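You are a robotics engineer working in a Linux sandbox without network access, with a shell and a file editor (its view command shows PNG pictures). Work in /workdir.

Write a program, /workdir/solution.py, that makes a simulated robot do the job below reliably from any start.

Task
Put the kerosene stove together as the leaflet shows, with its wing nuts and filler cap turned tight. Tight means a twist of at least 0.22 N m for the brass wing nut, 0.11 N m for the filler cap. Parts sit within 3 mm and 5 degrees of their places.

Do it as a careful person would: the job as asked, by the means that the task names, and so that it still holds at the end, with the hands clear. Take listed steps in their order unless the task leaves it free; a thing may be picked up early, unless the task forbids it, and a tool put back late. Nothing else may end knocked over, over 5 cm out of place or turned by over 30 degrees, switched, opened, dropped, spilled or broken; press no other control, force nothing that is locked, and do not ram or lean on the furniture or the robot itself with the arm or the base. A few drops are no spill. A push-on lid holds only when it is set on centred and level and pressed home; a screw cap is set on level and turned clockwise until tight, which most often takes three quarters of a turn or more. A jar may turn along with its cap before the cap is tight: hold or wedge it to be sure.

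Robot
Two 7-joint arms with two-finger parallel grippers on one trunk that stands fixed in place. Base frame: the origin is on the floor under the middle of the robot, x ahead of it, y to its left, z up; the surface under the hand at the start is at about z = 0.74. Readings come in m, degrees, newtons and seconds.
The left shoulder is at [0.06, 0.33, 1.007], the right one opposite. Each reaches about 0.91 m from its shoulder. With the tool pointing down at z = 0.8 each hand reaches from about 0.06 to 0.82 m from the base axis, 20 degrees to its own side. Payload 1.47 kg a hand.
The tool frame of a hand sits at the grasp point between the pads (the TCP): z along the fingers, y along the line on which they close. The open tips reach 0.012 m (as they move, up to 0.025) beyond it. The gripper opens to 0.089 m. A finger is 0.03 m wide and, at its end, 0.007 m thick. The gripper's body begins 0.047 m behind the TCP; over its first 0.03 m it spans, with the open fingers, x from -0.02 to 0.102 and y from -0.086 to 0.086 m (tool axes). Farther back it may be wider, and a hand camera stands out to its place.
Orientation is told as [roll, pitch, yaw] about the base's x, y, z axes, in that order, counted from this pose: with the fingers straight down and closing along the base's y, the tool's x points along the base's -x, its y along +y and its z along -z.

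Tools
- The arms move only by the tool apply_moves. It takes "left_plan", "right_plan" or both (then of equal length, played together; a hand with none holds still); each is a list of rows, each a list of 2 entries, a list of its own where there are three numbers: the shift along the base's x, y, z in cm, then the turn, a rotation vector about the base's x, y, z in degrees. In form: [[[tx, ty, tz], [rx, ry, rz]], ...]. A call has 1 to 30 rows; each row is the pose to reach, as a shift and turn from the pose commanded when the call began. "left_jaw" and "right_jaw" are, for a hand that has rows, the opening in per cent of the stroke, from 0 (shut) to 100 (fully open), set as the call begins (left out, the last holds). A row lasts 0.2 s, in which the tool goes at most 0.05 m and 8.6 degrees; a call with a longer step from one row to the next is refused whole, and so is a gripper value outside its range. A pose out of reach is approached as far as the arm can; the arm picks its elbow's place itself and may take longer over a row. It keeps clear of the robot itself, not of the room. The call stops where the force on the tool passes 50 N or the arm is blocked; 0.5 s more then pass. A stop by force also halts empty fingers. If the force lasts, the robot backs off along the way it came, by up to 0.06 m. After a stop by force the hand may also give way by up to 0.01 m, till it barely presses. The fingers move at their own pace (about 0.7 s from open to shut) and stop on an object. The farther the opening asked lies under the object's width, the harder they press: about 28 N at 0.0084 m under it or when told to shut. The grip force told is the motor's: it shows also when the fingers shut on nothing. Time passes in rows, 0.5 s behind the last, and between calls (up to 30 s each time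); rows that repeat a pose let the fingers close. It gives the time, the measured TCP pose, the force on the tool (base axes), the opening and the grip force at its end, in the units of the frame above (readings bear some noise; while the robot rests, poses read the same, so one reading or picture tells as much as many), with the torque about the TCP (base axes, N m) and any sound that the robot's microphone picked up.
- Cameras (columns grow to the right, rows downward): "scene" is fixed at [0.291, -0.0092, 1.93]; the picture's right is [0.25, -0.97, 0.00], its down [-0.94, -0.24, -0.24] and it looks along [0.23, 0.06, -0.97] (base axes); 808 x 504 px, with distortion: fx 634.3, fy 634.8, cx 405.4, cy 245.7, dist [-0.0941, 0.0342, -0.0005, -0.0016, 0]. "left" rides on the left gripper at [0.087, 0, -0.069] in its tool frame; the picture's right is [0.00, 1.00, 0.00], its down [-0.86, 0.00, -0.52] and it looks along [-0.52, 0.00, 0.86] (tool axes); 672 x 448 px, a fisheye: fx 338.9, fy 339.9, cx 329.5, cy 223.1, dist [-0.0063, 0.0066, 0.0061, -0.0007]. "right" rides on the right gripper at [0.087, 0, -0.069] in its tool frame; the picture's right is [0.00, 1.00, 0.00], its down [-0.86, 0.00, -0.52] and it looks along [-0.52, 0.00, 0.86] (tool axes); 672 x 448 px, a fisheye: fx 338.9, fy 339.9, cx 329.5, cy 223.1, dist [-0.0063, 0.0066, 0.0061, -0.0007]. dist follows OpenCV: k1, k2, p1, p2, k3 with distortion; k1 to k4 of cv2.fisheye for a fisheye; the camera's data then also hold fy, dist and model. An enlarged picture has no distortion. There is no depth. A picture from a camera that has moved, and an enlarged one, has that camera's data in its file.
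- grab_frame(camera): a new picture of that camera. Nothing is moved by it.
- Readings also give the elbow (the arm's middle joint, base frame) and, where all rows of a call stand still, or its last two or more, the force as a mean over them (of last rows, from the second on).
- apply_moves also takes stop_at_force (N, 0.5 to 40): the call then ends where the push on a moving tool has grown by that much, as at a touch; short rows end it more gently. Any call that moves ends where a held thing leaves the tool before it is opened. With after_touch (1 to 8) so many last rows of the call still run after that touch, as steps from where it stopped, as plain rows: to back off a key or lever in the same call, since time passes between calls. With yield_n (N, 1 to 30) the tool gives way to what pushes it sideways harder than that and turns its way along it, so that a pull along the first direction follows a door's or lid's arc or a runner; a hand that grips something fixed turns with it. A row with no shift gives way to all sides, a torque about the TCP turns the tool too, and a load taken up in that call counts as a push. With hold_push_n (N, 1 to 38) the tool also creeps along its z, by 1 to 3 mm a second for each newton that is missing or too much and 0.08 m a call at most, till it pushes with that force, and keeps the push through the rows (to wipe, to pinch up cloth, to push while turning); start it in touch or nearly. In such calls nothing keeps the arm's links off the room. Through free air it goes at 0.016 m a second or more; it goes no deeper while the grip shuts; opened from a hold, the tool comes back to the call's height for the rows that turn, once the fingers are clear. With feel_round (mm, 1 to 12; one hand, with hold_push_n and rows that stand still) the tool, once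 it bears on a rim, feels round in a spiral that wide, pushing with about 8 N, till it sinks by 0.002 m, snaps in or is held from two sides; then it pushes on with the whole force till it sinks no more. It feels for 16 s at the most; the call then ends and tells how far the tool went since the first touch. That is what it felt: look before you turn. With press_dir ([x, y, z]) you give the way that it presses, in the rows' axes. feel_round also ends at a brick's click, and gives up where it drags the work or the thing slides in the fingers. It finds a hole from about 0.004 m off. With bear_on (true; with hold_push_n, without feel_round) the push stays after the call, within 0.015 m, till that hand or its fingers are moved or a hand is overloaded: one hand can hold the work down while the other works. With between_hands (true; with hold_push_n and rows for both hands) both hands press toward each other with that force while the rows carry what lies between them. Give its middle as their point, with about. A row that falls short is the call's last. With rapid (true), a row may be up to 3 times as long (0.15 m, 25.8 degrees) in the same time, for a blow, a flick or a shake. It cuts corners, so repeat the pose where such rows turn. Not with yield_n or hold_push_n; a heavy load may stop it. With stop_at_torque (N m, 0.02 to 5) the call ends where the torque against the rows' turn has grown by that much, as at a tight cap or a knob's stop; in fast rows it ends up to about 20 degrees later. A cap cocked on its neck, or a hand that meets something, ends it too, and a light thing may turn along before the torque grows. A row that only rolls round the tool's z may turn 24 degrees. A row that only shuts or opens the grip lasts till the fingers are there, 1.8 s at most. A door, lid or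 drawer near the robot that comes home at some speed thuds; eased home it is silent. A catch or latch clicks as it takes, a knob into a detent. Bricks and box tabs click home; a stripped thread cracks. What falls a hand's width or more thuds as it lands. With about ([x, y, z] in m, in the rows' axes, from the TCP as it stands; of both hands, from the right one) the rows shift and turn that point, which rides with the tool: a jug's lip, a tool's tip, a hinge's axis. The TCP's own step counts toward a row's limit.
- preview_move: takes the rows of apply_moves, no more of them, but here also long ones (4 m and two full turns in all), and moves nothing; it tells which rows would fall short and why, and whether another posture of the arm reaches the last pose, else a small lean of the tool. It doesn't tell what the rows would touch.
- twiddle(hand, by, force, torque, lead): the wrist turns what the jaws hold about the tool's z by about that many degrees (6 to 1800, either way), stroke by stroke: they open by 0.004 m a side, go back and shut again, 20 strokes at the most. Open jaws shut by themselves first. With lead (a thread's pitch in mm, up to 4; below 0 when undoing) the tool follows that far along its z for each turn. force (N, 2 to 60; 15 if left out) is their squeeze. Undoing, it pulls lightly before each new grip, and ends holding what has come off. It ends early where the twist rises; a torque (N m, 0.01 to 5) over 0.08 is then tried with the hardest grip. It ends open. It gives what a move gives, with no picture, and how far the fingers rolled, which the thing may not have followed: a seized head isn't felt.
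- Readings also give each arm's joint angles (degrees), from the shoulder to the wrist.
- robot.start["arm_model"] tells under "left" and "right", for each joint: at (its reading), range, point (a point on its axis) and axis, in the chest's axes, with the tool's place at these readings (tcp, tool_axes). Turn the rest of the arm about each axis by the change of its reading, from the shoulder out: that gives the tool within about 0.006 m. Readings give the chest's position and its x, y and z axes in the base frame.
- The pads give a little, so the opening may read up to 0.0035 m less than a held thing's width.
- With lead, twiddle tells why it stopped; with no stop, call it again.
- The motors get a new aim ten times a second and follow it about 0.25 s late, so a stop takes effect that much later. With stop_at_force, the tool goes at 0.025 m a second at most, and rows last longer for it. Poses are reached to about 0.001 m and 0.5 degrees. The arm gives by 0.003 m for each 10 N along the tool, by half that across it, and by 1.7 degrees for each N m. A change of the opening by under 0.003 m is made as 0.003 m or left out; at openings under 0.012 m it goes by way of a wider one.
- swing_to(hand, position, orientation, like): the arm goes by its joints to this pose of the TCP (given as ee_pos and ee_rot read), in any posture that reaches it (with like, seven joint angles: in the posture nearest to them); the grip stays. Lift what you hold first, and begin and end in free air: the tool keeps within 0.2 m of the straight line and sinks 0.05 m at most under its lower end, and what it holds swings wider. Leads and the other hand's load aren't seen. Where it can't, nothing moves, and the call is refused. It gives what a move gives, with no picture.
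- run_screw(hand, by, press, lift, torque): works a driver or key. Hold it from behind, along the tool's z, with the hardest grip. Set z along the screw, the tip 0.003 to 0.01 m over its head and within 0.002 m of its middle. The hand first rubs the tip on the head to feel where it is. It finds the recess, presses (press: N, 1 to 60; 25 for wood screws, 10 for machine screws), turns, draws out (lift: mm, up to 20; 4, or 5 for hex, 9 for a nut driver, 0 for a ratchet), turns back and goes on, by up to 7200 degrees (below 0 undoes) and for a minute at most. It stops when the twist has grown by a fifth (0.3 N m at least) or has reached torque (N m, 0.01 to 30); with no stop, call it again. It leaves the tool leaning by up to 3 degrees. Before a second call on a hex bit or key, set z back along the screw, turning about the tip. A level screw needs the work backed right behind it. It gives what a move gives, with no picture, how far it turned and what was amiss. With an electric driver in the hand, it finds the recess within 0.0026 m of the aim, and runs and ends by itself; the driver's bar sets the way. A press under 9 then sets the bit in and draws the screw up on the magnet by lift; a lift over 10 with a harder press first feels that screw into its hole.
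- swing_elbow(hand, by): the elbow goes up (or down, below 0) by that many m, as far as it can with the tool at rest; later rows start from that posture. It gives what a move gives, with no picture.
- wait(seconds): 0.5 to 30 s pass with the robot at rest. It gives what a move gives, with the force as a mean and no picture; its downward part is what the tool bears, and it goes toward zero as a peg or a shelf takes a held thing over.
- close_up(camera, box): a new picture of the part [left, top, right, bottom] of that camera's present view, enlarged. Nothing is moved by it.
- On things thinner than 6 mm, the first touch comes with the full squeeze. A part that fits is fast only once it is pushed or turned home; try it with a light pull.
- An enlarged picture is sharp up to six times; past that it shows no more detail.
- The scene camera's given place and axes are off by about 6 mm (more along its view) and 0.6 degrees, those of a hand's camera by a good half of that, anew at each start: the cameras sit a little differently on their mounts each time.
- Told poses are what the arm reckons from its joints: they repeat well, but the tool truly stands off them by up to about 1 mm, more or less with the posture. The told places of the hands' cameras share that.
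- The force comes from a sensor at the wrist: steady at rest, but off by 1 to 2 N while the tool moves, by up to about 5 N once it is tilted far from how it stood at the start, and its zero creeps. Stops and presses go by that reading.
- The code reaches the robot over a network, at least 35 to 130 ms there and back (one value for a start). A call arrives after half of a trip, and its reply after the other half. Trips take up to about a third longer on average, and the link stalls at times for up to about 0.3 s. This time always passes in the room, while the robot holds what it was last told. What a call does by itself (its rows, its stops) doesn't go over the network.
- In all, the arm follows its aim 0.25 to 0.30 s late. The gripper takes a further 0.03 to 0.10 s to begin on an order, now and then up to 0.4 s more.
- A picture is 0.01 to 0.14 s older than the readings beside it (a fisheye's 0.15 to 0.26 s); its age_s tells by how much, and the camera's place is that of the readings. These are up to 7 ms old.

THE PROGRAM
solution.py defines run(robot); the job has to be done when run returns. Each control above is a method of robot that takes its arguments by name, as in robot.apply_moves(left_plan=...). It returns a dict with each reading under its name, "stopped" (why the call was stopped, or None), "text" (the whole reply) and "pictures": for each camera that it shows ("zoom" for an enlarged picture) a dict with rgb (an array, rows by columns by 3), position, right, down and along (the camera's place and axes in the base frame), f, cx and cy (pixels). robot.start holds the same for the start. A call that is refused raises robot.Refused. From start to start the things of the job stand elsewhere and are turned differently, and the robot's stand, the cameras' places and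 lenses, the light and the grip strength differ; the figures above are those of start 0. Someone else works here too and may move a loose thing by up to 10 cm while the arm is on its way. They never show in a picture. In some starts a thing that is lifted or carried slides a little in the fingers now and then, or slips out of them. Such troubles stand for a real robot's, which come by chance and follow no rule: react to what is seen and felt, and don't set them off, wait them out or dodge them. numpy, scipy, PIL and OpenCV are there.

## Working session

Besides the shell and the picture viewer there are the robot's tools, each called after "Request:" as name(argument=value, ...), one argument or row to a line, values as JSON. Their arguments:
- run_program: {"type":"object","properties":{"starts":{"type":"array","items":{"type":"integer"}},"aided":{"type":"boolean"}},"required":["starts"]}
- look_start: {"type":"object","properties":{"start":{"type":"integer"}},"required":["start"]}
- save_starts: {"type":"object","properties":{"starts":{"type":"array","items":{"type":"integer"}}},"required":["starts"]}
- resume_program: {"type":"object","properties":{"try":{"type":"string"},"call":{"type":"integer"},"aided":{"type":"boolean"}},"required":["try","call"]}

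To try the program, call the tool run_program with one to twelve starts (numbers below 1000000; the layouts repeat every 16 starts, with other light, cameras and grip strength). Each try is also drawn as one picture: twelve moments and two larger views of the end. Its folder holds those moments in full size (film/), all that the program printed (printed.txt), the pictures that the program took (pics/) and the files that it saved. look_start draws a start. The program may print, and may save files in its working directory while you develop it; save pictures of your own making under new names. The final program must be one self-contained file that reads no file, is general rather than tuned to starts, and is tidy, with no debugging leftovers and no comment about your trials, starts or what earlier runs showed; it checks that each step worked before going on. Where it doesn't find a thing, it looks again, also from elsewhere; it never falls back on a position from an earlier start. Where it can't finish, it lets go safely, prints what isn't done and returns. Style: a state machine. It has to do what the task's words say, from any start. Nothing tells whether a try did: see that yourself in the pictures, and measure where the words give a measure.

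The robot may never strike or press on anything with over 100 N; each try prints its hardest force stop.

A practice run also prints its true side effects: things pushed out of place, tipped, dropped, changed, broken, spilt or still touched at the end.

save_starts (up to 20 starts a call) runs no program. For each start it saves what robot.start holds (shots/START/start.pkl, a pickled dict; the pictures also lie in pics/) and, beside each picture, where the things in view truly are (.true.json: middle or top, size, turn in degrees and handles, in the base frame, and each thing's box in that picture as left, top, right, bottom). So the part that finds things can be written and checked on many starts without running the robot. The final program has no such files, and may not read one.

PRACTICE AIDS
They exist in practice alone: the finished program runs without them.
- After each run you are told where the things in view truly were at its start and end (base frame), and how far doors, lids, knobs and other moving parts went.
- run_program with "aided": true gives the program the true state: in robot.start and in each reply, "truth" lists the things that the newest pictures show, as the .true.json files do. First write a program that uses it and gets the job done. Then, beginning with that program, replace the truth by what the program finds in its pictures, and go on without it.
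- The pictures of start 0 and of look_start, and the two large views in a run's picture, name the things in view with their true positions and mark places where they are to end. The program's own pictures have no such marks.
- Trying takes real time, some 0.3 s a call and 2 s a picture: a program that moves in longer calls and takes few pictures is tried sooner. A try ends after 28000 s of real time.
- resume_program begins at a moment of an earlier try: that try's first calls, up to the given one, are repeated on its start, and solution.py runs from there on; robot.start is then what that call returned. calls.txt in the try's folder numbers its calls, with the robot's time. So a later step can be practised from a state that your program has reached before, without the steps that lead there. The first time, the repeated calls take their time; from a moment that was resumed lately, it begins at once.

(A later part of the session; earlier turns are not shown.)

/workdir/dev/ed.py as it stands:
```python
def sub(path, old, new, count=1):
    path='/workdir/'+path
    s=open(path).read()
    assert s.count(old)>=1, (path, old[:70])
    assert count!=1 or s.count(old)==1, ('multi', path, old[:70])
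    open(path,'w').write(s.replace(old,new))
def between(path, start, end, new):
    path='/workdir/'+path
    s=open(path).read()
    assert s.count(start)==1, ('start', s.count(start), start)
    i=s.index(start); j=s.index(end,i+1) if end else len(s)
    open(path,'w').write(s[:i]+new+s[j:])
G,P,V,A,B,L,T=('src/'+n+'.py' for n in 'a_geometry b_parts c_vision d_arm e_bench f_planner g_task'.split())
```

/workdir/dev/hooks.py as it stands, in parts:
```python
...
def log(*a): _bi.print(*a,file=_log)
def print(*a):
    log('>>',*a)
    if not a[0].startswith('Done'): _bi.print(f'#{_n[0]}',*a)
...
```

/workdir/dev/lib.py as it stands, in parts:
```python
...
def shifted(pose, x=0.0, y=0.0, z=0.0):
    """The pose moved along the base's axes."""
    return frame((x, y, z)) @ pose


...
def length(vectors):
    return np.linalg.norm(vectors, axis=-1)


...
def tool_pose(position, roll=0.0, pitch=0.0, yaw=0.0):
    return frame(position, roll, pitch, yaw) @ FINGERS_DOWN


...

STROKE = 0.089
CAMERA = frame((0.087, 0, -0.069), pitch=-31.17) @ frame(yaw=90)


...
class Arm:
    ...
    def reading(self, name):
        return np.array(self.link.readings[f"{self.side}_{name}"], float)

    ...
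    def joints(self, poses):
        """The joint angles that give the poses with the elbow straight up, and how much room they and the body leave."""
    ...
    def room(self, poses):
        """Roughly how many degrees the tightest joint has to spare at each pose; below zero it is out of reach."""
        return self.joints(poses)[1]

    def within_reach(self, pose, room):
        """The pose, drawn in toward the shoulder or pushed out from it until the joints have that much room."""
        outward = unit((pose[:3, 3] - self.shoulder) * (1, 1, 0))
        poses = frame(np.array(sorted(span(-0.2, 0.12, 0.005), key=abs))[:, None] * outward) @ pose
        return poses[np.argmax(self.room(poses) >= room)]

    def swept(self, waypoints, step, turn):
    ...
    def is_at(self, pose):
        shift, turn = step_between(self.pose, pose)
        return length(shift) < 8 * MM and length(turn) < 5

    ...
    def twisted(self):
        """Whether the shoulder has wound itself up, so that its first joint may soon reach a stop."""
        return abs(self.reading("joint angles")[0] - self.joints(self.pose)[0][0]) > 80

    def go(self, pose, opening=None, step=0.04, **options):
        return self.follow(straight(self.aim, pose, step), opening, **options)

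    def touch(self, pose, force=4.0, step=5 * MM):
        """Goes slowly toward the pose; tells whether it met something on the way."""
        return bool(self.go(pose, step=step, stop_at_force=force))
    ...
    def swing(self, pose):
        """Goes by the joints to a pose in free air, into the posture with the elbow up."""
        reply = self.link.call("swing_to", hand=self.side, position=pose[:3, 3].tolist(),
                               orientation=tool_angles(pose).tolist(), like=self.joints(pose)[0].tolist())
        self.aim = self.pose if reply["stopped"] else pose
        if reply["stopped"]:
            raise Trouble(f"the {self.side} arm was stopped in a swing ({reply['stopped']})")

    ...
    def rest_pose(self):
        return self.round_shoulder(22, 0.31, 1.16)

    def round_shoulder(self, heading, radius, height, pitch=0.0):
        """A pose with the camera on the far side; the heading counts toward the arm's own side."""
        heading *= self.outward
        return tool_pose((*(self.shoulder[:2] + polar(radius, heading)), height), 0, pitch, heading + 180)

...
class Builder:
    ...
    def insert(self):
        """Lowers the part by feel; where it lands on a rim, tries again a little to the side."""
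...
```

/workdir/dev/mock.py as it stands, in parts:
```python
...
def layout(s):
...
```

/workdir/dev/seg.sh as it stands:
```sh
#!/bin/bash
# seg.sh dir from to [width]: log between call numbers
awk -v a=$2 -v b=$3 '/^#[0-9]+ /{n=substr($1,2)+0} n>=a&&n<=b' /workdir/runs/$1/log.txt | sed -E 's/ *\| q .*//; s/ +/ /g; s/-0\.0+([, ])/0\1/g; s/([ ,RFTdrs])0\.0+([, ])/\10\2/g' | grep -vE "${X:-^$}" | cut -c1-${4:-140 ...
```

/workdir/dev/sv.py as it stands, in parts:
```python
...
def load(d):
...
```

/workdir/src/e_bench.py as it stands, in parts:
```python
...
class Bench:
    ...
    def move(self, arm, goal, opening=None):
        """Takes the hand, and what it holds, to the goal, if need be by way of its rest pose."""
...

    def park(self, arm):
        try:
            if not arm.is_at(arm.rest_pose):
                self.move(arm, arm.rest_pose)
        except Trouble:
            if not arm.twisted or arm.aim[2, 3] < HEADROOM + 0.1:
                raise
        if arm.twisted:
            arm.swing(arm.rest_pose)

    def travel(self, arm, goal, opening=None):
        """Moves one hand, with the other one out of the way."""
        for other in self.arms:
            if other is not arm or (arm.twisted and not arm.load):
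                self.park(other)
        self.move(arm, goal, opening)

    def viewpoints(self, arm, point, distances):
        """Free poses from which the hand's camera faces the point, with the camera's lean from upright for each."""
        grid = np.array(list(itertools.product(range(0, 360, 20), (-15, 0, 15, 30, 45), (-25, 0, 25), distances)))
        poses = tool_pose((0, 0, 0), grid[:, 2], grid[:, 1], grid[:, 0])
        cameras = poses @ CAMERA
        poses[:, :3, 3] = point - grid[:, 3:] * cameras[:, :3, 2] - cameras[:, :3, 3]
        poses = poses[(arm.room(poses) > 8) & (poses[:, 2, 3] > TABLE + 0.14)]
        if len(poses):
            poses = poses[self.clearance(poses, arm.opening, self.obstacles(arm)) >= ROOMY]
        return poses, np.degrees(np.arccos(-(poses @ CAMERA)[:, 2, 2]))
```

```bash
cd /workdir; q(){ awk -v a=$2 -v b=$3 '/^#[0-9]+ /{n=substr($1,2)+0; if(n>=a&&n<=b) print}' runs/$1/log.txt | sed -E 's/ F-?[0-9].*\| q/ q/' ; }; q 042_start75 253 268; echo;  q 042_start71 125 155; echo; q 042_start71 322 337; sed -n 262,264p runs/042_start75/calls.txt | cut -c1-400
```

```text
#253 t487 lswing_to  P347.6,446.3,1159.9 R0.3,0.0,-158.0 q -21,-29,-1,112,-0,97,0
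#254 t492 r25 jaw=49.4 P538.9,-19.4,1160.4 R-0.1,-19.9,-4.6 q 158,-37,-85,77,-57,96,-114
#255 t495 r9 jaw=49.4 P536.8,-6.0,865.4 R0.0,-20.1,-0.1 q 154,-52,-101,112,-78,65,-96
#258 t496 r1  P537.2,-4.7,865.5 R0.0,-20.1,-0.2 q 154,-52,-101,111,-78,65,-96
#259 t500 r19 force=4 P537.0,-4.0,769.6 R0.0,-20.1,-0.2 q 160,-59,-112,112,-89,59,-89
#260 t502 r1 jaw=0 P537.4,-4.2,770.9 R0.0,-20.1,-0.2 q 160,-59,-112,112,-89,59,-90
#261 t504 r7  P536.7,-4.4,865.4 R0.0,-20.1,-0.2 q 154,-52,-101,111,-78,65,-96
#262 t506 r9  P534.8,86.7,1007.2 R0.0,-20.6,-7.7 q 176,-54,-93,83,-74,90,-95
#263 t507 r5  P535.9,84.5,1015.2 R0.5,-20.2,-8.4 q 175,-53,-92,82,-74,91,-95
#264 t508 r29  P536.4,83.5,1022.4 R0.5,-20.2,-8.4 q 176,-53,-92,81,-73,92,-96
#265 t509 r5  P537.1,82.8,1027.4 R0.8,-20.6,-8.5 q 175,-53,-92,81,-73,91,-96
#266 t509 r29  P537.7,81.8,1032.3 R0.8,-20.6,-9.0 q 175,-52,-92,80,-73,92,-96
#267 t510 r5  P538.7,80.6,1037.5 R0.9,-20.6,-9.0 q 176,-51,-92,80,-72,92,-96
#268 t511 r29  P539.0,79.7,1043.0 R1.3,-20.3,-9.1 q 175,-51,-92,79,-71,92,-97

#125 t291 l8  P465.6,57.9,959.1 R0.4,0.3,145.9 q 110,26,-86,112,29,68,-22
#127 t296 l14 jaw=24.7 P502.2,369.2,913.8 R0.0,0.1,88.3 q 111,3,-117,128,3,54,-99
#130 t297 l1  P502.4,369.0,913.9 R0.0,0.0,88.3 q 111,3,-117,128,3,54,-99
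#131 t301 l19 force=4 P502.6,369.3,817.8 R0.1,0.1,88.4 q 120,-16,-125,133,-20,40,-82
#132 t302 l1 jaw=0 P502.6,369.0,818.9 R0.1,0.1,88.4 q 120,-16,-125,133,-20,40,-82
#133 t304 l7  P502.5,368.5,914.0 R0.0,0.0,88.4 q 107,3,-113,127,4,54,-99
#134 t308 l14  P592.5,33.5,1047.6 R0.4,0.3,146.6 q 175,-40,-120,64,-34,92,12
#136 t310 l4  P592.7,33.8,933.5 R0.4,0.3,146.6 q 169,-43,-121,82,-37,76,16
#138 t311 l1  P592.1,33.5,918.8 R-0.1,0.3,146.6 q 169,-44,-122,84,-38,74,17
#139 t313 l7 force=4 P592.2,33.8,906.6 R-0.1,0.3,146.6 q 168,-44,-122,85,-39,72,18
#140 t314 l6 force=4 P591.9,33.2,880.8 R-0.1,0.3,146.6 q 168,-46,-123,87,-40,70,19
#141 t315 l1 jaw=18 P591.9,33.3,880.7 R-0.1,0.2,146.6 q 168,-46,-123,87,-40,70,19
#142 t317 l4  P591.9,34.0,933.6 R-0.1,0.3,146.6 q 169,-43,-121,82,-37,76,17
#144 t319 l19  P591.6,33.8,1085.1 R-0.1,0.3,146.4 q 175,-54,-92,52,-59,110,18
#145 t320 l1 jaw=28.9 P591.3,33.9,1085.0 R-0.1,0.3,146.5 q 175,-54,-92,52,-59,110,18
#146 t321 l3  P591.6,34.5,1087.4 R-0.1,0.3,146.5 q 176,-54,-93,51,-59,110,18
#147 t322 l15  P590.6,36.4,1092.2 R0.0,0.6,146.5 q 175,-52,-95,52,-56,108,17
#148 t323 l1 jaw=40 P590.6,36.3,1092.4 R0.0,0.6,147.0 q 175,-52,-95,52,-56,108,18
#149 t324 l3  P590.4,36.6,1095.0 R0.0,0.7,147.0 q 176,-52,-95,51,-56,109,18
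#150 t326 l15  P589.2,38.7,1101.0 R0.0,0.7,147.0 q 176,-51,-95,50,-56,110,17
#151 t326 l1 jaw=51.1 P589.1,38.8,1100.9 R0.1,1.1,146.9 q 175,-51,-95,52,-56,109,18
#152 t327 l3  P588.8,39.2,1103.5 R0.1,1.2,146.9 q 175,-51,-95,51,-56,109,18
#153 t328 l15  P587.4,40.6,1107.3 R0.1,1.2,146.9 q 175,-50,-95,51,-56,110,17
#154 t333 lswing_to  P347.2,446.1,1159.8 R-0.1,0.1,-158.1 q -21,-29,-0,112,-0,97,0
#155 t337 l16 jaw=24.7 P501.7,337.4,913.5 R0.2,0.0,-91.6 q -22,-2,21,128,1,53,87

#322 t613 l4  P471.2,56.6,870.5 R-0.1,0.0,-171.3 q -17,19,54,119,-19,51,56
#323 t618 l20  P346.4,446.0,1159.7 R-0.1,0.1,-157.8 q -46,-31,16,112,8,98,-9
#324 t622 r17 jaw=78.7 P772.1,-458.7,904.4 R-0.2,10.1,164.9 q 142,-64,-115,55,-59,77,26
#327 t623 r1  P770.6,-458.8,904.9 R-0.2,10.2,164.9 q 142,-64,-115,56,-59,77,26
#328 t627 r19 force=4 P770.7,-458.0,810.0 R-0.2,10.1,164.9 q 140,-70,-118,62,-64,68,29
#329 t629 r1 jaw=0 P770.7,-457.9,810.1 R-0.2,10.2,164.9 q 140,-70,-118,62,-64,68,29
#330 t631 r7  P770.3,-457.9,905.0 R-0.2,10.2,164.9 q 142,-64,-114,56,-60,77,26
#331 t635 r19  P619.8,-18.2,1044.9 R-0.3,10.2,149.6 q 175,-56,-94,60,-69,103,86
#332 t636 r5  P618.9,-18.8,1048.5 R-0.4,10.2,149.6 q 175,-56,-93,59,-69,103,86
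#333 t636 r17  P619.1,-19.0,1050.4 R-0.4,10.2,149.6 q 176,-56,-94,59,-69,103,85
#334 t637 r5  P618.9,-19.6,1052.8 R-0.4,10.2,149.6 q 176,-56,-94,58,-69,104,85
#335 t638 r17  P618.3,-20.1,1055.7 R-0.9,10.4,149.5 q 175,-56,-93,59,-69,103,85
#336 t639 r5  P619.2,-20.9,1058.4 R-0.9,10.4,149.5 q 175,-55,-93,58,-69,104,85
#337 t640 r17  P618.3,-21.6,1060.5 R-0.9,10.4,149.5 q 175,-55,-93,58,-69,104,85
262 506.1 s apply_moves
263 506.9 s apply_moves
264 507.8 s apply_moves
```

```bash
cd /workdir; python - <<'EOF'
import pickle, numpy as np
s=pickle.load(open('shots/0/start.pkl','rb'))
for side in ('left','right'):
    m=s['arm_model'][side]
    print(side, m.keys() if isinstance(m,dict) else type(m))
    for k,v in m.items():
        if k=='joints':
            for j in v: print(j)
        else: print(k,v)
EOF
```

```text
left dict_keys(['at', 'range', 'point', 'axis', 'slides', 'tcp', 'tool_axes'])
at [-40.25, -32.51, 27.03, 130.63, 14.38, 79.32, 160.27]
range [[-175.0, 175.0], [-116.0, 118.0], [-175.0, 175.0], [-3.0, 181.0], [-175.0, 175.0], [-95.0, 178.0], [-175.0, 175.0]]
point [[0.06, 0.33, 0.0], [0.06, 0.33, 0.0], [-0.0602, 0.2282, 0.2471], [-0.0147, 0.2355, 0.2722], [0.3218, 0.3355, 0.2823], [0.3218, 0.3355, 0.2823], [0.3933, 0.3612, 0.1853]]
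axis [[0.0, 0.0, -1.0], [-0.6462, 0.7632, 0.0], [0.4102, 0.3473, -0.8433], [-0.2831, 0.9275, 0.2443], [-0.9251, -0.3313, 0.1858], [-0.3371, 0.9415, 0.0002], [0.0005, 0.0, 1.0]]
slides [False, False, False, False, False, False, False]
tcp [0.3932, 0.3612, 0.0355]
tool_axes [[-1.0, 0.0005, 0.0005], [0.0005, 1.0, 0.0], [-0.0005, 0.0, -1.0]]
right dict_keys(['at', 'range', 'point', 'axis', 'slides', 'tcp', 'tool_axes'])
at [43.73, 3.11, 4.17, 90.52, -0.33, 86.38, -132.2]
range [[-175.0, 175.0], [-116.0, 118.0], [-175.0, 175.0], [-3.0, 181.0], [-175.0, 175.0], [-95.0, 178.0], [-175.0, 175.0]]
point [[0.06, -0.33, 0.0], [0.06, -0.33, 0.0], [0.0715, -0.319, 0.2926], [0.1066, -0.2801, 0.2897], [0.3393, -0.023, 0.3454], [0.3393, -0.023, 0.3454], [0.3903, 0.0332, 0.2484]]
axis [[0.0, 0.0, 1.0], [-0.6913, 0.7226, 0.0], [0.0392, 0.0375, 0.9985], [-0.7419, 0.6705, 0.0039], [0.669, 0.7406, -0.0632], [-0.7421, 0.6702, -0.0019], [0.0014, -0.0013, -1.0]]
slides [False, False, False, False, False, False, False]
tcp [0.3905, 0.0331, 0.0986]
tool_axes [[-1.0, -0.002, -0.0014], [-0.002, 1.0, -0.0013], [0.0014, -0.0013, -1.0]]
```

```bash
cd /workdir; cat > dev/tw.py <<'EOF'
import sys,re,glob
sys.path.insert(0,'/workdir/dev')
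from mock import *
b=layout(0); A={a.side[0]:a for a in b.arms}
for d in sys.argv[1:]:
    seq={'l':[],'r':[]}
    for line in open(d+'/log.txt'):
        m=re.match(r'#(\d+) t\d+ ([lr])(\w+) .*?P(\S+) R(\S+) .*\| q (\S+)',line)
        if not m: continue
        p=np.array(m[4].split(','),float)/1000; r=np.array(m[5].split(','),float); q=np.array(m[6].split(','),float)
        e=A[m[2]].joints(tool_pose(p,*r))[0]
        seq[m[2]].append((int(m[1]),m[3],q[0]-e[0],q[1],e[1]))
    for s in 'lr':
        out=[];last=999
        for n,k,dev,q2,e2 in seq[s]:
            if k=='swing_to': out.append('|'); last=dev
            elif abs(dev-last)>25: out.append(f'{dev:.0f}'+('F' if q2*e2<-200 else '')); last=dev
        print(d[-7:],s,' '.join(out))
EOF
python dev/tw.py runs/042_*
```

```text
start64 l -60 | -32 3 50 -2 38 -18 8 -23 9 -26 -55 -17 -44 -4 -106 -6 -34 -7
start64 r -4 | -31 10 62 14 47 5 -23 3
start65 l 27 | -30 7 -19 9 -22 10 -34 -3 -54 -11 -38 -12 -109 -51 -2 -37 14 -16 15 -13 18 -20 18
start65 r 27 | -30 -5 -125F -49 -95 -49 -127F -51 -119F -60 -108 -51 -100 -43 -16 -54 -12 -60 -23 -56 -1 -44 -14 18 -19 15 -15 22
start66 l 65 | -30 5 31 6 -30 -55 -22 6
start66 r 61 | -30 7 57 32 -1 24
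start67 l 53 | -32 5 32 7 65 137F 80 | 32 2 39
start67 r -1 | -30 -3 28 53 17 57 19 60
start68 l -59 | -31 4 36 6 -55 12 -29 -67 -29 1 -26 -1 -26 4
start68 r -3 | -31 -4 38 -0 46 -7 28 -2 28 2 33 -14 17 -24 17
start69 l 67 | -31 6 -22 14 43 4 -23 8 -30 0 54 13 -18 10 -18
start69 r -11 | -31 9 -50 26 -15 16 -9 22 -5 28 -9
start70 l 63 | -32 4 32 73 37 11 37 12 70 16 68 19 46 6 46 3 46 13 48 8 48 8 48 8 48 8 48
start70 r -5 | -31 1 48 20 57 9 52 92F 137F | -26 24 56 20 55 21 49 14 -108F -135F -12 -123F -16 27 -11 49 122F 46 -26 36
start71 l 20 | -31 6 39 89 42 69 116 146F | -25 -69 -44
start71 r 26 | -31 -5 21 79 152F 121F 96 |
start72 l 21 | -32 4 29 3 -61 -12 -39 -4 -35 -7 21 -18 14 -12 14 -19 16 -16 13
start72 r 26 | -31 -4 37 2 -24 3 -31 16 -14 31 2 -31
start73 l -51 | -31 6 49 2 42 11 46 -14 44 96F | 28 59 105 | -33 -8
start73 r -8 | -32 -7 63 33 64 20 -7 28 -12
start74 l -17 | -31 6 114F 42 10 81 51 81 48 79 133F 81 | -25 -51 -92 -21 -47 -16 -44 -9 -36 -3 -34 1 -25 8 -23 11 -18 19 -12 24
start74 r -13 | -32 0 47 16 57 29 -3 74 105 76 104 75 46 73 110 76 129F 75 49 76 149F | -32 -2 39 10 44 107 61 33 64
start75 l 57 | -30 5 37 65 38 64 38 147F |
start75 r -5 | -32 -4 26 52 19 70 120F
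```

```bash
cd /workdir; PYTHONPATH=dev python - <<'EOF'
from ed import *
sub(A,'''        return poses[np.argmax(self.room(poses) >= room)]
''','''        return poses[np.argmax((self.room(poses) >= room) & self.reaches_as_it_is(poses))]
''')
sub(A,'''        """Whether the shoulder has wound itself up, so that its first joint may soon reach a stop."""
        return abs(self.reading("joint angles")[0] - self.joints(self.pose)[0][0]) > 80
''','''        """Whether the shoulder has wound itself up, so that its first joint may soon reach a stop."""
        return abs(self.reading("joint angles")[0] - self.joints(self.pose)[0][0]) > 70

    def reaches_as_it_is(self, poses):
        """Whether the poses need no other posture: on a twisted shoulder the elbow can't go to the side."""
        hub = poses[..., :3, 3] - self.HAND[0] * poses[..., :3, 2] - self.shoulder
        return self.twisted * np.hypot(hub[..., 1], length(hub[..., ::2]) - self.UPPER[0]) < 0.425
''')
between(B,'    def park(self, arm):','    def viewpoints(','''    def park(self, arm):
        if not arm.is_at(arm.rest_pose):
            self.move(arm, arm.rest_pose)

    def travel(self, arm, goal, opening=None):
        """Moves one hand, with the other one out of the way.

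        Rows may twist the shoulder where the upper arm passes upright, so from rest it leans over by a swing.
        """
        for other in self.arms:
            if other is not arm:
                self.park(other)
        if not arm.reaches_as_it_is(shifted(goal, z=0.1)) if arm.load else arm.twisted or arm.is_at(arm.rest_pose):
            self.park(arm)
            arm.swing(arm.round_shoulder(0, 0.53 if arm.joints(goal)[0][1] > 0 else 0.31, REST_HEIGHT))
        self.move(arm, goal, opening)

''')
sub(A,'''        return self.round_shoulder(22, 0.31, 1.16)''','''        return self.round_shoulder(22, 0.31, REST_HEIGHT)''')
sub(A,'''STROKE = 0.089
''','''STROKE = 0.089
REST_HEIGHT = 1.16
''')
sub(T,'''        if arm.twisted:
            self.bench.park(arm)
''','')
EOF
grep -n "def between" -A8 dev/ed.py; sed -n '/def park/,/def viewpoints/p' src/e_bench.py | tail -8; X='review' dev/seg.sh 042_start66 492 622 150
```

```text
7:def between(path, start, end, new):
8-    path='/workdir/'+path
9-    s=open(path).read()
10-    assert s.count(start)==1, ('start', s.count(start), start)
11-    i=s.index(start); j=s.index(end,i+1) if end else len(s)
12-    open(path,'w').write(s[:i]+new+s[j:])
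13-G,P,V,A,B,L,T=('src/'+n+'.py' for n in 'a_geometry b_parts c_vision d_arm e_bench f_planner g_task'.split())
            if other is not arm:
                self.park(other)
        if not arm.reaches_as_it_is(shifted(goal, z=0.1)) if arm.load else arm.twisted or arm.is_at(arm.rest_pose):
            self.park(arm)
            arm.swing(arm.round_shoulder(0, 0.53 if arm.joints(goal)[0][1] > 0 else 0.31, REST_HEIGHT))
        self.move(arm, goal, opening)

    def viewpoints(self, arm, point, distances):
#493 t897 l2 P704.5,168.9,999.4 R0.2,0,-142.2 F0.9,-0.6,-0.3 T0.08,0.14,0 w40.5/0
#494 t898 l5 force=4 P704.7,168.7,977.6 R0.2,0,-142.2 F0.5,-1.1,-0.7 T0.15,0.08,0 w40.5/0
#495 t900 l1 jaw=8.99 P704.6,168.6,977.1 R0.2,0,-142.2 F0.5,-0.6,-0.3 T0.09,0.08,0 w8.8/0
#496 t901 l2 force=3 P704.4,168.7,972.8 R0.2,0,-142.2 F-0.2,-0.8,-0.5 T0.18,0.06,0 w8.8/0 the force on the tool chan
#497 t904 l10 torque=0.15 P704.9,169.0,974.2 R0.1,-0.1,56.0 F-1.7,-0.3,-0.2 T0.09,0.10,0.03 w8.5/1
#498 t905 l1 jaw=44.9 P705.9,169.4,974.1 R0.1,-0.1,56.1 F0.4,-0.7,-0.3 T0.11,0.07,0 w39.1/0
#499 t908 l11 P705.6,168.9,975.8 R0,0.0,-114.8 F0.4,-0.8,-0.7 T0.12,0.08,0 w39.1/0
#500 t909 l1 jaw=8.99 P705.4,169.0,976.3 R-0.1,0,-114.9 F-0.5,-1.2,-0.3 T0.19,0.12,-0.01 w9.2/0
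#501 t912 l11 torque=0.15 P705.2,168.6,974.0 R0.2,0.2,56.0 F-1.9,-0.3,0 T0.13,0.17,0.01 w8.5/1
#502 t913 l1 jaw=44.9 P705.9,169.0,973.7 R-0.1,-0.2,56.0 F0.8,-0.6,-0.1 T0.08,0.12,0 w39.4/0
#503 t916 l11 P706.2,169.0,976.3 R0.3,0.1,-114.6 F1.1,-1.0,-0.7 T0.14,0.16,0 w39.4/0
#504 t917 l1 jaw=8.99 P704.9,169.3,975.4 R-0.2,-0.3,-114.8 F-0.6,0.2,-1.1 T0.11,0.13,-0.02 w9.2/1
#505 t920 l11 torque=0.15 P705.2,168.9,973.5 R0.3,-0.1,56.2 F-2.2,0.5,-0.5 T0.16,0.21,0.02 w8.8/2
#506 t921 l1 jaw=44.9 P705.7,168.9,973.4 R-0.1,0.2,56.2 F0.9,-0.8,-0.8 T0.11,0.14,0 w39.4/0
#507 t924 l11 P705.7,169.1,974.9 R0.1,-0.1,-114.9 F0.5,-0.6,-0.3 T0.08,0.08,0 w39.4/0
#508 t925 l1 jaw=8.99 P705.3,168.3,974.8 R0,-0.1,-114.9 F-1.6,-0.6,-0.5 T0.11,0.16,-0.03 w7.5/1
#509 t929 l11 torque=0.15 P704.7,169.2,973.1 R0.2,0,56.0 F-3.0,0.2,0.1 T0.16,0.23,0 w8.2/2
#510 t930 l1 jaw=44.9 P705.8,168.7,972.6 R0.2,0,56.0 F0.7,-1.1,-0.6 T0.16,0.11,0 w40.1/0
#511 t933 l11 P705.9,169.3,975.2 R0,-0.1,-114.6 F1.2,-0.6,-0.7 T0.10,0.19,0 w40.1/0
#512 t934 l1 jaw=8.99 P705.3,168.2,974.8 R-0.1,-0.1,-114.8 F-1.8,-0.5,-0.7 T0.10,0.16,-0.03 w8.5/0
#513 t935 l2 force=3 P705.9,169.0,974.6 R0,-0.1,-114.7 F0,0.2,-0.4 T0.06,0.13,0 w8.5/0 the force on the tool chan
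#514 t938 l11 torque=0.15 P705.1,168.9,975.0 R0.2,0.3,56.0 F-1.1,-0.1,-0.6 T0.16,0.15,0.03 w8.5/1
#515 t939 l1 jaw=44.9 P705.0,168.9,975.0 R-0.1,-0.1,56.0 F0.7,-0.8,-0.2 T0.11,0.12,0 w39.4/0
#516 t942 l11 P704.9,168.3,977.6 R0.1,0,-114.9 F0.8,-0.9,-0.1 T0.14,0.13,0 w39.4/0
#517 t943 l1 jaw=8.99 P704.5,168.5,977.4 R0,0.0,-115.0 F-0.4,-0.7,-0.1 T0.18,0.18,-0.02 w7.1/1
#518 t946 l11 torque=0.15 P704.2,168.9,974.6 R0.1,0.2,56.1 F-1.9,-0.7,-0.2 T0.13,0.11,0.04 w7.5/1
#519 t947 l1 jaw=44.9 P705.2,169.2,974.8 R0.1,0.2,56.1 F0.7,-1.2,-0.8 T0.17,0.12,0 w39.4/0
#520 t950 l11 P705.0,169.0,976.8 R0,0.0,-115.2 F0.9,-0.5,-0.7 T0.07,0.14,0 w39.4/0
#521 t951 l1 jaw=8.99 P704.7,168.8,976.9 R0,0.0,-115.3 F-0.3,-0.2,-0.7 T0.10,0.17,-0.02 w7.1/0
#522 t954 l11 torque=0.15 P704.2,168.7,973.6 R0,0.2,55.6 F-1.9,-0.3,0.1 T0.12,0.14,0.03 w7.5/1
#523 t955 l1 jaw=44.9 P705.0,168.9,974.1 R0,0.2,55.7 F0.2,-1.0,-0.6 T0.14,0.04,0 w39.4/0
#524 t957 l11 P705.1,168.5,976.7 R0.1,-0.1,-115.0 F0.9,-1.1,-0.5 T0.16,0.14,0 w39.4/0
#525 t959 l1 jaw=8.99 P704.8,168.8,976.3 R0,-0.1,-115.0 F-0.8,-0.5,-1.1 T0.15,0.17,-0.02 w7.5/1
#526 t962 l11 torque=0.15 P704.5,169.6,973.4 R0.2,0.2,55.7 F-1.5,0.2,-1.2 T0.03,0.15,0.03 w7.5/1
#527 t963 l1 jaw=44.9 P704.9,168.2,973.4 R0.2,0.2,55.8 F0.7,-0.7,-0.6 T0.10,0.12,0 w39.4/0
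#528 t966 l11 P704.6,169.0,974.9 R-0.3,0.2,-114.9 F1.1,-0.8,-0.3 T0.12,0.16,0 w39.4/0
#529 t967 l1 jaw=8.99 P704.6,168.8,975.7 R-0.1,0,-115.0 F-0.2,-0.3,-0.1 T0.11,0.13,-0.01 w7.5/0
#530 t968 l2 force=3 P704.9,168.6,974.1 R-0.2,0,-115.0 F-0.5,-0.6,-0.2 T0.19,0.15,0 w7.5/1 the force on the tool chan
#531 t971 l11 torque=0.15 P704.7,169.3,975.5 R0.2,0.2,56.0 F-1.2,-0.8,0 T0.16,0.10,0.02 w7.5/1
#532 t972 l1 jaw=44.9 P705.7,169.0,975.5 R0.2,0.2,56.1 F0.8,-0.8,-0.5 T0.12,0.13,0 w39.4/0
#533 t975 l11 P705.0,169.0,977.0 R0,0.0,-115.0 F0.8,-0.8,-0.9 T0.11,0.13,0 w39.4/0
#534 t976 l1 jaw=8.99 P705.0,169.0,976.9 R0,0.0,-115.0 F0.6,-0.9,-0.8 T0.12,0.11,0 w7.1/0
#535 t979 l11 torque=0.15 P705.0,169.3,974.7 R0.3,0.2,55.9 F-1.1,-0.6,-0.4 T0.15,0.17,0.02 w7.5/0
#536 t980 l1 jaw=44.9 P705.1,169.3,974.6 R0.3,0.2,55.9 F0.8,-0.6,-0.6 T0.09,0.12,0 w39.4/0
#537 t983 l11 P704.8,169.0,975.9 R-0.2,0,-115.0 F1.0,-1.0,-1.0 T0.14,0.16,0 w39.4/0
#538 t984 l1 jaw=8.99 P705.3,169.0,976.5 R-0.1,0,-115.0 F0.9,-1.0,-0.7 T0.14,0.14,0 w7.5/0
#539 t986 l8 torque=0.15 P705.6,168.6,974.4 R0.1,0,127.7 F1.2,-0.7,-0.4 T0.08,0.08,0.02 w8.2/1
#540 t993 l30 torque=0.12 P704.7,169.1,974.2 R0.2,-0.2,71.6 F-1.2,1.1,-0.3 T0.12,0.15,0.03 w8.2/1
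#541 t995 l10 torque=0.12 P704.6,169.3,974.2 R0.5,0.1,56.2 F-0.9,0.4,0 T0.09,0.16,0.02 w8.2/0
#542 t996 l1 jaw=44.9 P705.1,169.1,974.3 R0.3,0.2,55.9 F1.1,-0.4,0.1 T0.06,0.17,0 w40.1/0
#543 t999 l11 P705.4,168.7,975.5 R0.3,0,-115.1 F0.6,-1.3,-0.1 T0.19,0.09,0 w40.1/0
#544 t1000 l1 jaw=8.99 P705.5,168.9,975.6 R0.3,0,-115.1 F0.8,-0.7,-0.2 T0.09,0.12,0 w7.5/0
#545 t1001 l2 force=3 P704.7,169.0,973.6 R0.3,-0.1,-115.1 F0.3,-0.6,-0.5 T0.14,0.16,0 w8.2/0 the force on the tool chan
#546 t1008 l30 torque=0.12 P705.8,168.4,976.1 R-0.2,0.3,-171.0 F1.5,-0.7,2.4 T0.01,0.11,0.01 w8.2/0
#547 t1014 l30 torque=0.12 P705.6,169.0,975.5 R0.1,0.4,133.1 F1.1,-0.6,2.3 T0.09,0.14,0.03 w7.1/0
#548 t1021 l30 torque=0.12 P705.7,169.3,976.0 R-0.3,0.2,77.4 F1.0,-0.3,3.3 T0.06,0.18,0.02 w7.1/0
#549 t1024 l13 torque=0.12 P705.6,168.4,976.0 R-0.4,0.2,56.2 F1.5,-2.4,3.6 T0.18,0.08,0.02 w7.5/0
#550 t1026 l1 jaw=44.9 P705.6,168.3,976.0 R-0.2,0.2,56.2 F0.7,-0.9,-0.5 T0.13,0.10,0 w39.4/0
#551 t1029 l11 P705.4,168.7,976.9 R0,0.1,-114.8 F0.5,-0.4,-0.8 T0.05,0.08,0 w39.4/0
#552 t1030 l1 jaw=8.99 P705.5,168.8,976.9 R0,0.1,-114.9 F0.6,-0.4,-0.7 T0.06,0.09,0 w7.1/0
#553 t1031 l2 force=3 P705.5,168.4,976.3 R0,0.1,-114.9 F0.6,-0.2,0.1 T0.04,0.11,0 w7.1/0 the force on the tool chan
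#554 t1040 l30 torque=0.12 P705.2,168.7,976.9 R0,0.3,-167.3 F1.1,-1.3,-0.6 T0.19,0.17,0 w7.1/0 the torque grew by the amo
#555 t1041 l3 P705.1,169.1,977.3 R0,0.0,-168.6 F0.5,-0.9,-0.3 T0.13,0.09,0 w7.1/0
#556 t1043 l3 P705.3,169.1,977.5 R0.1,0,-170.4 F0.8,-0.6,-0.4 T0.09,0.12,0 w7.1/0
#557 t1044 l3 P705.3,169.2,977.5 R0.1,0,-171.9 F1.1,-0.5,-0.6 T0.06,0.17,0 w7.1/0
#558 t1045 l3 P705.2,169.2,977.4 R0,0.0,-173.4 F1.2,-0.4,-0.8 T0.05,0.17,0 w7.1/0
#559 t1046 l3 P705.2,169.1,977.4 R0,0.0,-175.1 F0.7,-0.4,-0.3 T0.05,0.11,0 w7.1/0
#560 t1047 l3 P705.2,169.1,977.3 R0,0.0,-176.6 F0.8,-0.5,-0.2 T0.07,0.12,0 w7.1/0
#561 t1054 l30 torque=0.12 P705.2,169.4,976.9 R0,0.1,127.4 F0.4,-0.5,-0.6 T0.07,0.06,0 w7.1/0
#562 t1060 l30 torque=0.12 P705.1,168.9,977.1 R-0.1,0.1,71.2 F0.9,-0.3,-0.4 T0.03,0.13,0 w7.1/0
#563 t1063 l10 torque=0.12 P705.2,169.4,976.9 R-0.2,0.1,56.3 F0.4,-0.8,-0.7 T0.11,0.06,0 w7.1/0
#564 t1064 l1 jaw=44.9 P705.2,169.4,977.0 R-0.2,0.1,56.3 F0.4,-0.5,-0.8 T0.07,0.06,0 w40.1/0
#565 t1067 l11 P705.6,169.3,979.1 R0,-0.1,-114.6 F1.1,-0.5,-0.5 T0.07,0.16,0 w40.1/0
#566 t1068 l1 jaw=8.99 P705.6,169.4,979.1 R0,-0.1,-114.6 F0.9,-0.6,-0.6 T0.08,0.13,0 w8.5/0
#567 t1070 l2 force=3 P705.6,169.1,976.4 R0,-0.2,-114.6 F0.4,-0.3,-0.1 T0.05,0.08,0 w8.5/0 the force on the tool chan
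#568 t1076 l30 torque=0.12 P705.6,168.8,976.8 R0,0.3,-171.1 F0.8,-0.5,-0.6 T0.08,0.12,0 w8.5/0
#569 t1083 l30 torque=0.12 P705.5,169.1,976.9 R0,0.4,133.1 F1.0,-0.6,-0.6 T0.08,0.15,0 w8.5/0
#570 t1089 l30 torque=0.12 P705.5,168.9,976.5 R-0.2,0.2,77.0 F0.6,-0.5,-1.0 T0.06,0.09,0 w8.5/0
#571 t1092 l13 torque=0.12 P705.3,169.0,976.8 R-0.3,0.2,56.1 F0.4,-0.4,-0.4 T0.06,0.06,0 w8.5/0
#572 t1094 l1 jaw=44.9 P705.3,169.0,976.8 R-0.3,0.2,56.1 F0.5,-0.3,-0.7 T0.04,0.08,0 w39.4/0
#573 t1096 l11 P705.2,169.2,979.3 R0,-0.1,-115.1 F0.4,-0.5,-0.5 T0.07,0.06,0 w39.4/0
#574 t1098 l1 jaw=8.99 P705.2,169.2,979.3 R0,-0.1,-115.2 F0.7,-0.4,-0.8 T0.05,0.11,0 w8.8/0
#575 t1099 l2 force=3 P704.6,169.2,976.1 R0.1,0,-115.2 F-0.9,0.5,0.9 T0.02,0.07,0.01 w4.1/0 the force on the tool chan
#576 t1105 l30 torque=0.12 P705.9,168.9,976.8 R-0.1,0.4,-170.6 F1.3,-0.2,-0.6 T0.02,0.20,0 w8.5/0
#577 t1112 l30 torque=0.12 P705.4,168.4,977.2 R-0.2,0.4,133.1 F0.4,-0.3,-0.4 T0.04,0.07,0 w8.5/0
#578 t1119 l30 torque=0.12 P705.8,168.6,977.1 R0.2,0.2,77.2 F0.6,-0.6,-0.4 T0.08,0.10,0 w8.5/0
#579 t1122 l13 torque=0.12 P705.8,168.5,977.0 R0.1,0.2,56.1 F0.6,-0.3,-0.3 T0.03,0.10,0 w8.5/0
#580 t1123 l1 jaw=44.9 P705.8,168.5,977.1 R0.1,0.2,56.2 F0.5,-0.2,-0.3 T0.03,0.08,0 w39.4/0
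#581 t1126 l11 P706.0,168.8,979.1 R0.1,0.4,-114.9 F0.5,-0.1,-0.3 T0.02,0.08,0 w39.4/0
#582 t1127 l1 jaw=8.99 P706.0,168.8,979.1 R0.1,0.4,-115.0 F0.7,-0.2,-0.4 T0.03,0.11,0 w7.1/0
#583 t1128 l2 force=3 P705.9,168.5,976.0 R0.1,0.4,-115.0 F0.3,0,0.5 T0.03,0.06,0 w7.1/0 the force on the tool chan
#584 t1137 l30 torque=0.12 P705.1,169.3,977.1 R-0.3,-0.2,-170.9 F0.5,-0.5,-0.4 T0.08,0.07,0 w7.1/0
#585 t1143 l30 torque=0.12 P704.8,168.8,976.7 R-0.1,-0.2,133.4 F0.3,0.2,-0.4 T-0.03,0.05,0 w7.1/0
#586 t1150 l30 torque=0.12 P705.0,169.7,976.4 R-0.3,-0.1,77.1 F0.7,-0.2,-0.6 T0.02,0.10,0 w7.1/0
#587 t1153 l13 torque=0.12 P704.9,168.8,976.8 R-0.4,-0.1,56.2 F0.2,-0.6,-0.1 T0.09,0.04,0 w7.1/0
#588 t1154 l1 jaw=44.9 P704.9,168.8,976.9 R-0.4,-0.1,56.3 F0.5,-0.5,-0.5 T0.08,0.07,0 w40.1/0
#589 t1157 l11 P705.0,169.2,978.8 R-0.2,-0.3,-114.7 F0.2,-0.5,-0.4 T0.06,0.03,0 w40.1/0
#590 t1158 l1 jaw=8.99 P705.0,169.2,978.8 R-0.2,-0.3,-114.8 F0.2,-0.7,-0.5 T0.09,0.04,0 w8.2/0
#591 t1159 l2 force=3 P705.1,169.2,976.4 R-0.2,-0.3,-114.8 F0.1,-0.3,-0.2 T0.04,0.06,0 w8.2/0 the force on the tool chan
#592 t1168 l30 torque=0.12 P705.4,168.5,976.7 R0.1,0.2,-170.7 F0.2,-0.5,-0.5 T0.07,0.04,-0.01 w8.2/0
#593 t1174 l30 torque=0.12 P705.2,168.7,976.9 R0,0.2,133.0 F0.7,-0.3,-1.0 T0.04,0.11,-0.01 w8.2/0
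#594 t1181 l30 torque=0.12 P705.4,168.9,976.5 R-0.1,0.1,77.1 F0.4,-0.2,-0.4 T0.03,0.06,-0.01 w8.2/0
#595 t1184 l13 torque=0.12 P704.9,169.2,977.0 R-0.2,0,56.1 F0.3,-0.4,-0.7 T0.06,0.05,0 w8.2/0
#596 t1186 l1 jaw=44.9 P704.9,169.1,977.0 R-0.2,0,56.1 F0.2,-0.5,-1.0 T0.06,0.03,-0.01 w40.1/0
#597 t1188 l11 P705.4,168.7,978.4 R0.1,0,-114.9 F0.7,-0.4,-0.7 T0.06,0.11,-0.01 w40.1/0
#598 t1190 l1 jaw=8.99 P705.4,168.7,978.4 R0.1,0,-115.0 F0.9,-0.6,-0.7 T0.09,0.14,-0.01 w8.5/0
#599 t1191 l2 force=3 P705.4,168.5,976.3 R0.1,0,-115.0 F0.6,0,-0.3 T0.01,0.14,-0.01 w8.5/0 the force on the tool chan
#600 t1197 l30 torque=0.12 P704.8,168.7,976.8 R0.1,0.1,-170.9 F0.3,-0.6,-0.7 T0.09,0.05,0 w8.5/0
#601 t1204 l30 torque=0.12 P704.6,169.0,976.8 R0,0.3,133.1 F0.6,-0.3,-0.9 T0.05,0.09,0 w8.5/0
#602 t1210 l30 torque=0.12 P705.1,169.6,976.6 R-0.2,0.3,77.3 F0.8,-0.6,-0.6 T0.09,0.12,-0.01 w8.5/0
#603 t1214 l13 torque=0.12 P705.0,169.1,976.9 R-0.3,0.2,56.1 F0.3,-0.6,-0.6 T0.10,0.05,0 w8.5/0
#604 t1215 l1 jaw=44.9 P704.9,169.1,976.9 R-0.1,0,56.1 F0.6,-1.0,-0.9 T0.15,0.10,0 w40.5/0
#605 t1218 l11 P705.2,169.6,979.2 R0,-0.1,-114.8 F0.3,-0.7,-0.6 T0.11,0.06,-0.01 w40.5/0
#606 t1218 l1 jaw=8.99 P705.2,169.6,979.2 R0,-0.1,-114.8 F0.6,-1.0,-0.8 T0.14,0.09,-0.01 w8.8/0
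#607 t1220 l2 force=3 P704.8,169.4,976.2 R0,-0.1,-114.8 F0.5,-0.7,-0.3 T0.10,0.11,0 w8.8/0 the force on the tool chan
#608 t1226 l30 torque=0.12 P705.3,169.1,976.4 R-0.1,0.2,-171.0 F0.6,-0.7,-0.9 T0.10,0.10,0 w8.8/0
#609 t1233 l30 torque=0.12 P705.1,169.1,977.0 R-0.2,0.4,133.1 F0.8,-0.6,-1.0 T0.09,0.12,0 w8.8/0
#610 t1239 l30 torque=0.12 P705.3,169.0,976.5 R-0.1,0.4,77.1 F0.6,-0.7,-0.6 T0.10,0.09,-0.01 w8.8/0
#611 t1242 l13 torque=0.12 P705.3,169.1,976.7 R-0.2,0.3,56.1 F0.4,-1.2,-0.6 T0.17,0.06,0 w8.8/0
#612 t1244 l1 jaw=44.9 P705.2,169.0,976.7 R-0.2,0.3,56.1 F0.1,-1.0,-0.4 T0.15,0.02,0 w39.4/0
#613 t1246 l11 P705.3,169.0,978.4 R0,0.0,-114.9 F0.3,-0.8,-0.5 T0.11,0.05,0 w39.4/0
>> Setback: the nut turns without getting tight.
== recover nut real 1901
#614 t1248 l1 jaw=55.5 P705.3,169.0,978.6 R0,0.0,-115.0 F0.4,-1.1,-0.4 T0.16,0.07,0 w49.6/0
#615 t1249 l3 P705.1,168.7,1008.5 R0,0.0,-115.0 F0.8,-0.6,-0.9 T0.10,0.12,0 w49.6/0
== plan nut real 1903
== tighten nut real 1903
#616 t1250 l2 jaw=44.9 P705.3,168.8,1006.6 R0.1,0,-115.0 F0.7,-0.8,-0.4 T0.11,0.10,0 w39.4/0
 fit look_at_stove tank M(0.50,524) d-1.3,1.5,0 r0,0,0.4 s0.2
 fit look_at_guide tank M(0.82,33) d0.6,-0.6,0 r0,0,0 s0.0
 best_fit look_at_screw nut M(0.43,62) d0.1,0,-1.2 r-0.1,0,150.7 s-1.8
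#619 t1253 l7 P703.9,170.4,1001.4 R-0.1,0.2,-143.8 F0.6,-0.9,-1.0 T0.13,0.08,-0.01 w39.4/0
#620 t1254 l5 force=4 P703.5,170.2,979.1 R-0.1,0.2,-143.8 F0.6,-0.5,-0.4 T0.08,0.08,0 w39.4/0
>> Setback: the nut turns without getting tight.
== recover nut real 1910
#621 t1256 l1 jaw=55.5 P703.6,170.2,979.2 R-0.1,0.2,-143.8 F0.7,-0.2,-0.8 T0.04,0.11,0 w49.6/0
#622 t1257 l3 P704.1,170.0,1008.9 R-0.1,0.2,-143.8 F0.2,-0.8,-1.1 T0.12,0.03,-0.01 w49.6/0
== plan nut real 1911
== tighten nut real 1911
```

```bash
cd /workdir; cat > dev/nuts.py <<'EOF'
import sys,re
for d in sys.argv[1:]:
    out=None
    for line in open(d+'/log.txt'):
        if line.startswith('== '):
            if out: print(d[-7:],' '.join(out))
            out=[] if line.startswith('== tighten nut') else None; n=0
        if out is None: continue
        m=re.match(r'#(\d+) t\d+ ([lr])(\w+) (.*?)P(\S+) R(\S+) F(\S+) T(\S+) w(\S+)(.*)\| q (\S+)',line)
        if line.startswith('>>'): out.append(line.strip()[3:30]+f' n{n} T{T}')
        if not m: continue
        if not out: out.append(f'#{m[1]} {m[2]}')
        if 'jaw=8.99' in m[4]: n+=1
        if 'jaw' not in m[4] and float(m[9].split('/')[0])<20: T=m[8].split(',')[2]
        if 'force=3' in m[4]:
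            if n==1: out.append('q4='+m[11].split(',')[3])
            out.append(f"{n}:{float(m[5].split(',')[2])-967.6:.1f}({float(m[7].split(',')[2]):.0f})"+('' if m[10].strip() else '!'))
EOF
python dev/nuts.py runs/042_* runs/036_*; X='^$' dev/seg.sh 042_start66 494 496 250; grep -n "^#496" runs/042_start66/log.txt
```

```text
start64 #409 l q4=79 1:5.2(0) 5:3.3(-0) 9:1.4(-0) 12:-0.1(-0) 13:-0.6(-1) Done: nut. n13 T0.34
start64 #507 l q4=122 1:5.1(-0) 5:3.7(0) 9:1.7(-0) 13:-0.5(0) Done: nut. n13 T0.36
start64 #608 l q4=100 1:5.1(0) 5:3.2(0) 9:1.1(0) 12:-0.4(0) 13:-0.5(0) Done: nut. n13 T0.77
start65 #451 r q4=93 1:5.2(0) 5:3.7(-0) 9:1.7(0) 13:-0.2(-0) Done: nut. n13 T0.48
start65 #556 l q4=105 1:5.3(0) 5:3.4(-0) 9:1.3(-0) 12:-0.1(-0) 13:-0.5(0) Done: nut. n13 T0.46
start65 #653 l q4=108 1:5.2(1) 5:3.8(1) 9:4.1(-0) 13:3.2(-1) Setback: the nut jams befor n13 T0.33
start65 #729 l q4=108 1:-1.0(1) Done: nut. n1 T0.77
start66 #399 l q4=57 1:5.2(0) 5:3.4(-0) 9:1.5(-0) 13:-0.4(0) Done: nut. n13 T0.36
start66 #491 l q4=54 1:5.2(-0) 5:7.0(-0) 9:6.5(-0) 12:6.0(-0) 13:8.7(0) 14:8.8(-0) 15:8.5(1) 16:8.4(0) 17:8.8(-0) 18:8.7(-0) 19:8.6(-0) Setback: the nut turns with n19 T0.00
start66 #616 l Setback: the nut turns with n0 T0.00
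start66 #623 l Setback: the nut turns with n0 T0.00
start66 #630 l Setback: the nut turns with n0 T0.00
start66 #637 l Setback: the nut turns with n0 T0.00
start66 #644 l Setback: the nut turns with n0 T0.00
start66 #651 l Setback: the nut turns with n0 T0.00
start66 #658 l Setback: the nut turns with n0 T0.00
start67 Setback: no hand has room t n0 T0.00
start67 Setback: no hand has room t n0 T0.00
start67 Setback: no hand has room t n0 T0.00
start67 Setback: no hand has room t n0 T0.00
start67 Setback: no hand has room t n0 T0.00
start67 Setback: no hand has room t n0 T0.00
start67 Setback: no hand has room t n0 T0.00
start67 Setback: no hand has room t n0 T0.00
start68 #404 l q4=80 1:5.7(1) 5:3.7(1) 9:1.7(1) 12:0.3(1) 13:-0.4(1) Done: nut. n13 T0.34
start68 #500 l q4=122 1:5.5(1) 5:3.9(1) 9:1.7(1) 13:-0.4(1) Done: nut. n13 T0.35
start68 #597 r q4=112 1:5.3(1) 5:3.4(0) 9:1.3(1) 12:-0.1(0) 13:-0.6(1) Done: nut. n13 T0.35
start69 #405 l q4=86 1:5.7(1) 5:3.8(0) 9:1.9(0) 12:0.4(0) 13:0.0(0) Done: nut. n13 T0.37
start69 #501 l q4=126 1:5.7(0) 5:4.0(0) 9:1.8(0) 13:0.1(1) Done: nut. n13 T0.37
start69 #599 r q4=114 1:5.3(-1) 5:3.4(-0) 9:1.6(-0) 12:-0.1(-0) 13:-0.6(-0) Done: nut. n13 T0.35
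start72 #412 l q4=72 1:5.8(0) 5:3.8(1) 9:1.8(0) 12:0.4(1) 13:-0.1(1) Done: nut. n13 T0.40
start72 #514 r q4=118 1:5.9(0) 5:4.0(0) 9:1.9(0) 13:0.0(0) Done: nut. n13 T0.38
start72 #643 l q4=93 1:5.9(0) 5:4.0(0) 9:2.0(0) 12:0.4(0) 13:0.0(0) Done: nut. n13 T0.46
start73 #416 l q4=73 1:5.6(0) 5:3.9(1) 9:1.7(0) 12:0.2(0) 13:-0.5(0) Done: nut. n13 T0.36
start73 #522 l q4=116 1:5.3(0) 5:3.8(1) 9:1.8(0) 13:-0.2(0) Done: nut. n13 T0.35
start73 #612 l q4=106 1:5.4(1) 5:3.6(1) 9:1.3(1) 12:-0.1(0) 13:-0.3(0) Done: nut. n13 T0.48
start49 #434 l q4=93 1:5.2(0) 5:3.5(0) 9:1.6(0) 13:-0.5(0) Done: nut. n13 T0.34
start49 #531 r q4=133 1:5.5(0) 5:3.6(0) 9:1.7(0) 12:0.2(-0) 13:-0.4(-0) Done: nut. n13 T0.37
start49 #634 l q4=108 1:5.3(0) 5:3.7(-0) 9:1.8(-0) 13:-0.1(-0) Done: nut. n13 T0.36
start51 Setback: no hand has room t n0 T0.36
start51 Setback: no hand has room t n0 T0.36
start51 Setback: no hand has room t n0 T0.36
start51 Setback: no hand has room t n0 T0.36
start51 Setback: no hand has room t n0 T0.36
start51 Setback: no hand has room t n0 T0.36
start51 Setback: no hand has room t n0 T0.36
start51 Setback: no hand has room t n0 T0.36
start52 #456 l q4=80 1:5.5(1) 5:3.6(1) 9:1.4(1) 12:0.0(1) 13:-0.6(1) Done: nut. n13 T0.33
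start52 #577 r q4=122 1:5.4(0) 5:3.7(0) 9:1.6(1) 13:-0.2(1) Done: nut. n13 T0.34
start52 #712 r q4=102 1:5.4(0) 5:3.6(0) 9:1.7(1) 13:-0.4(0) Done: nut. n13 T0.43
start60 #375 l q4=86 1:5.1(1) 5:3.5(1) 9:1.5(2) 12:0.0(1) 13:-0.6(1) Done: nut. n13 T0.34
start60 #471 l q4=125 1:5.1(0) 5:3.7(1) 9:1.4(1) 13:-0.3(1) Done: nut. n13 T0.33
start60 #566 r q4=112 1:5.2(1) 5:3.3(1) 9:1.2(1) 12:-0.4(1) 13:-1.0(1) Done: nut. n13 T0.79
start61 #422 l q4=47 1:5.6(1) 5:3.5(1) 9:1.6(1) 12:0.1(1) 13:-0.5(1) Done: nut. n13 T0.65
start61 #531 l q4=108 1:5.5(1) 5:3.6(1) 9:1.6(1) 13:-0.2(1) Done: nut. n13 T0.39
start61 #627 l q4=83 1:5.3(2) 5:3.4(1) 9:1.2(1) 12:-0.1(1) 13:-0.7(1) Done: nut. n13 T0.63
start62 #454 l q4=50 1:5.2(0) 5:3.4(0) 9:1.5(0) 12:-0.2(1) 13:-0.6(1) Done: nut. n13 T0.36
start62 #552 l q4=104 1:5.2(0) 5:3.6(0) 9:1.6(0) 13:-0.5(0) Done: nut. n13 T0.37
start62 #646 l q4=97 1:5.2(0) 5:3.2(0) 9:1.3(0) 12:-0.2(0) 13:-0.8(0) Done: nut. n13 T0.65
#494 t898 l5 force=4 P704.7,168.7,977.6 R0.2,0,-142.2 F0.5,-1.1,-0.7 T0.15,0.08,0 w40.5/0
#495 t900 l1 jaw=8.99 P704.6,168.6,977.1 R0.2,0,-142.2 F0.5,-0.6,-0.3 T0.09,0.08,0 w8.8/0
#496 t901 l2 force=3 P704.4,168.7,972.8 R0.2,0,-142.2 F-0.2,-0.8,-0.5 T0.18,0.06,0 w8.8/0 the force on the tool chan
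713:#496 t901 l2 force=3 P704.4,168.7,972.8 R0.2,0.0,-142.2 F-0.2,-0.8,-0.5 T0.18,0.06,0.00 w8.8/0 the force on the tool chan | q 1,45,25,54,-18,84,59
```

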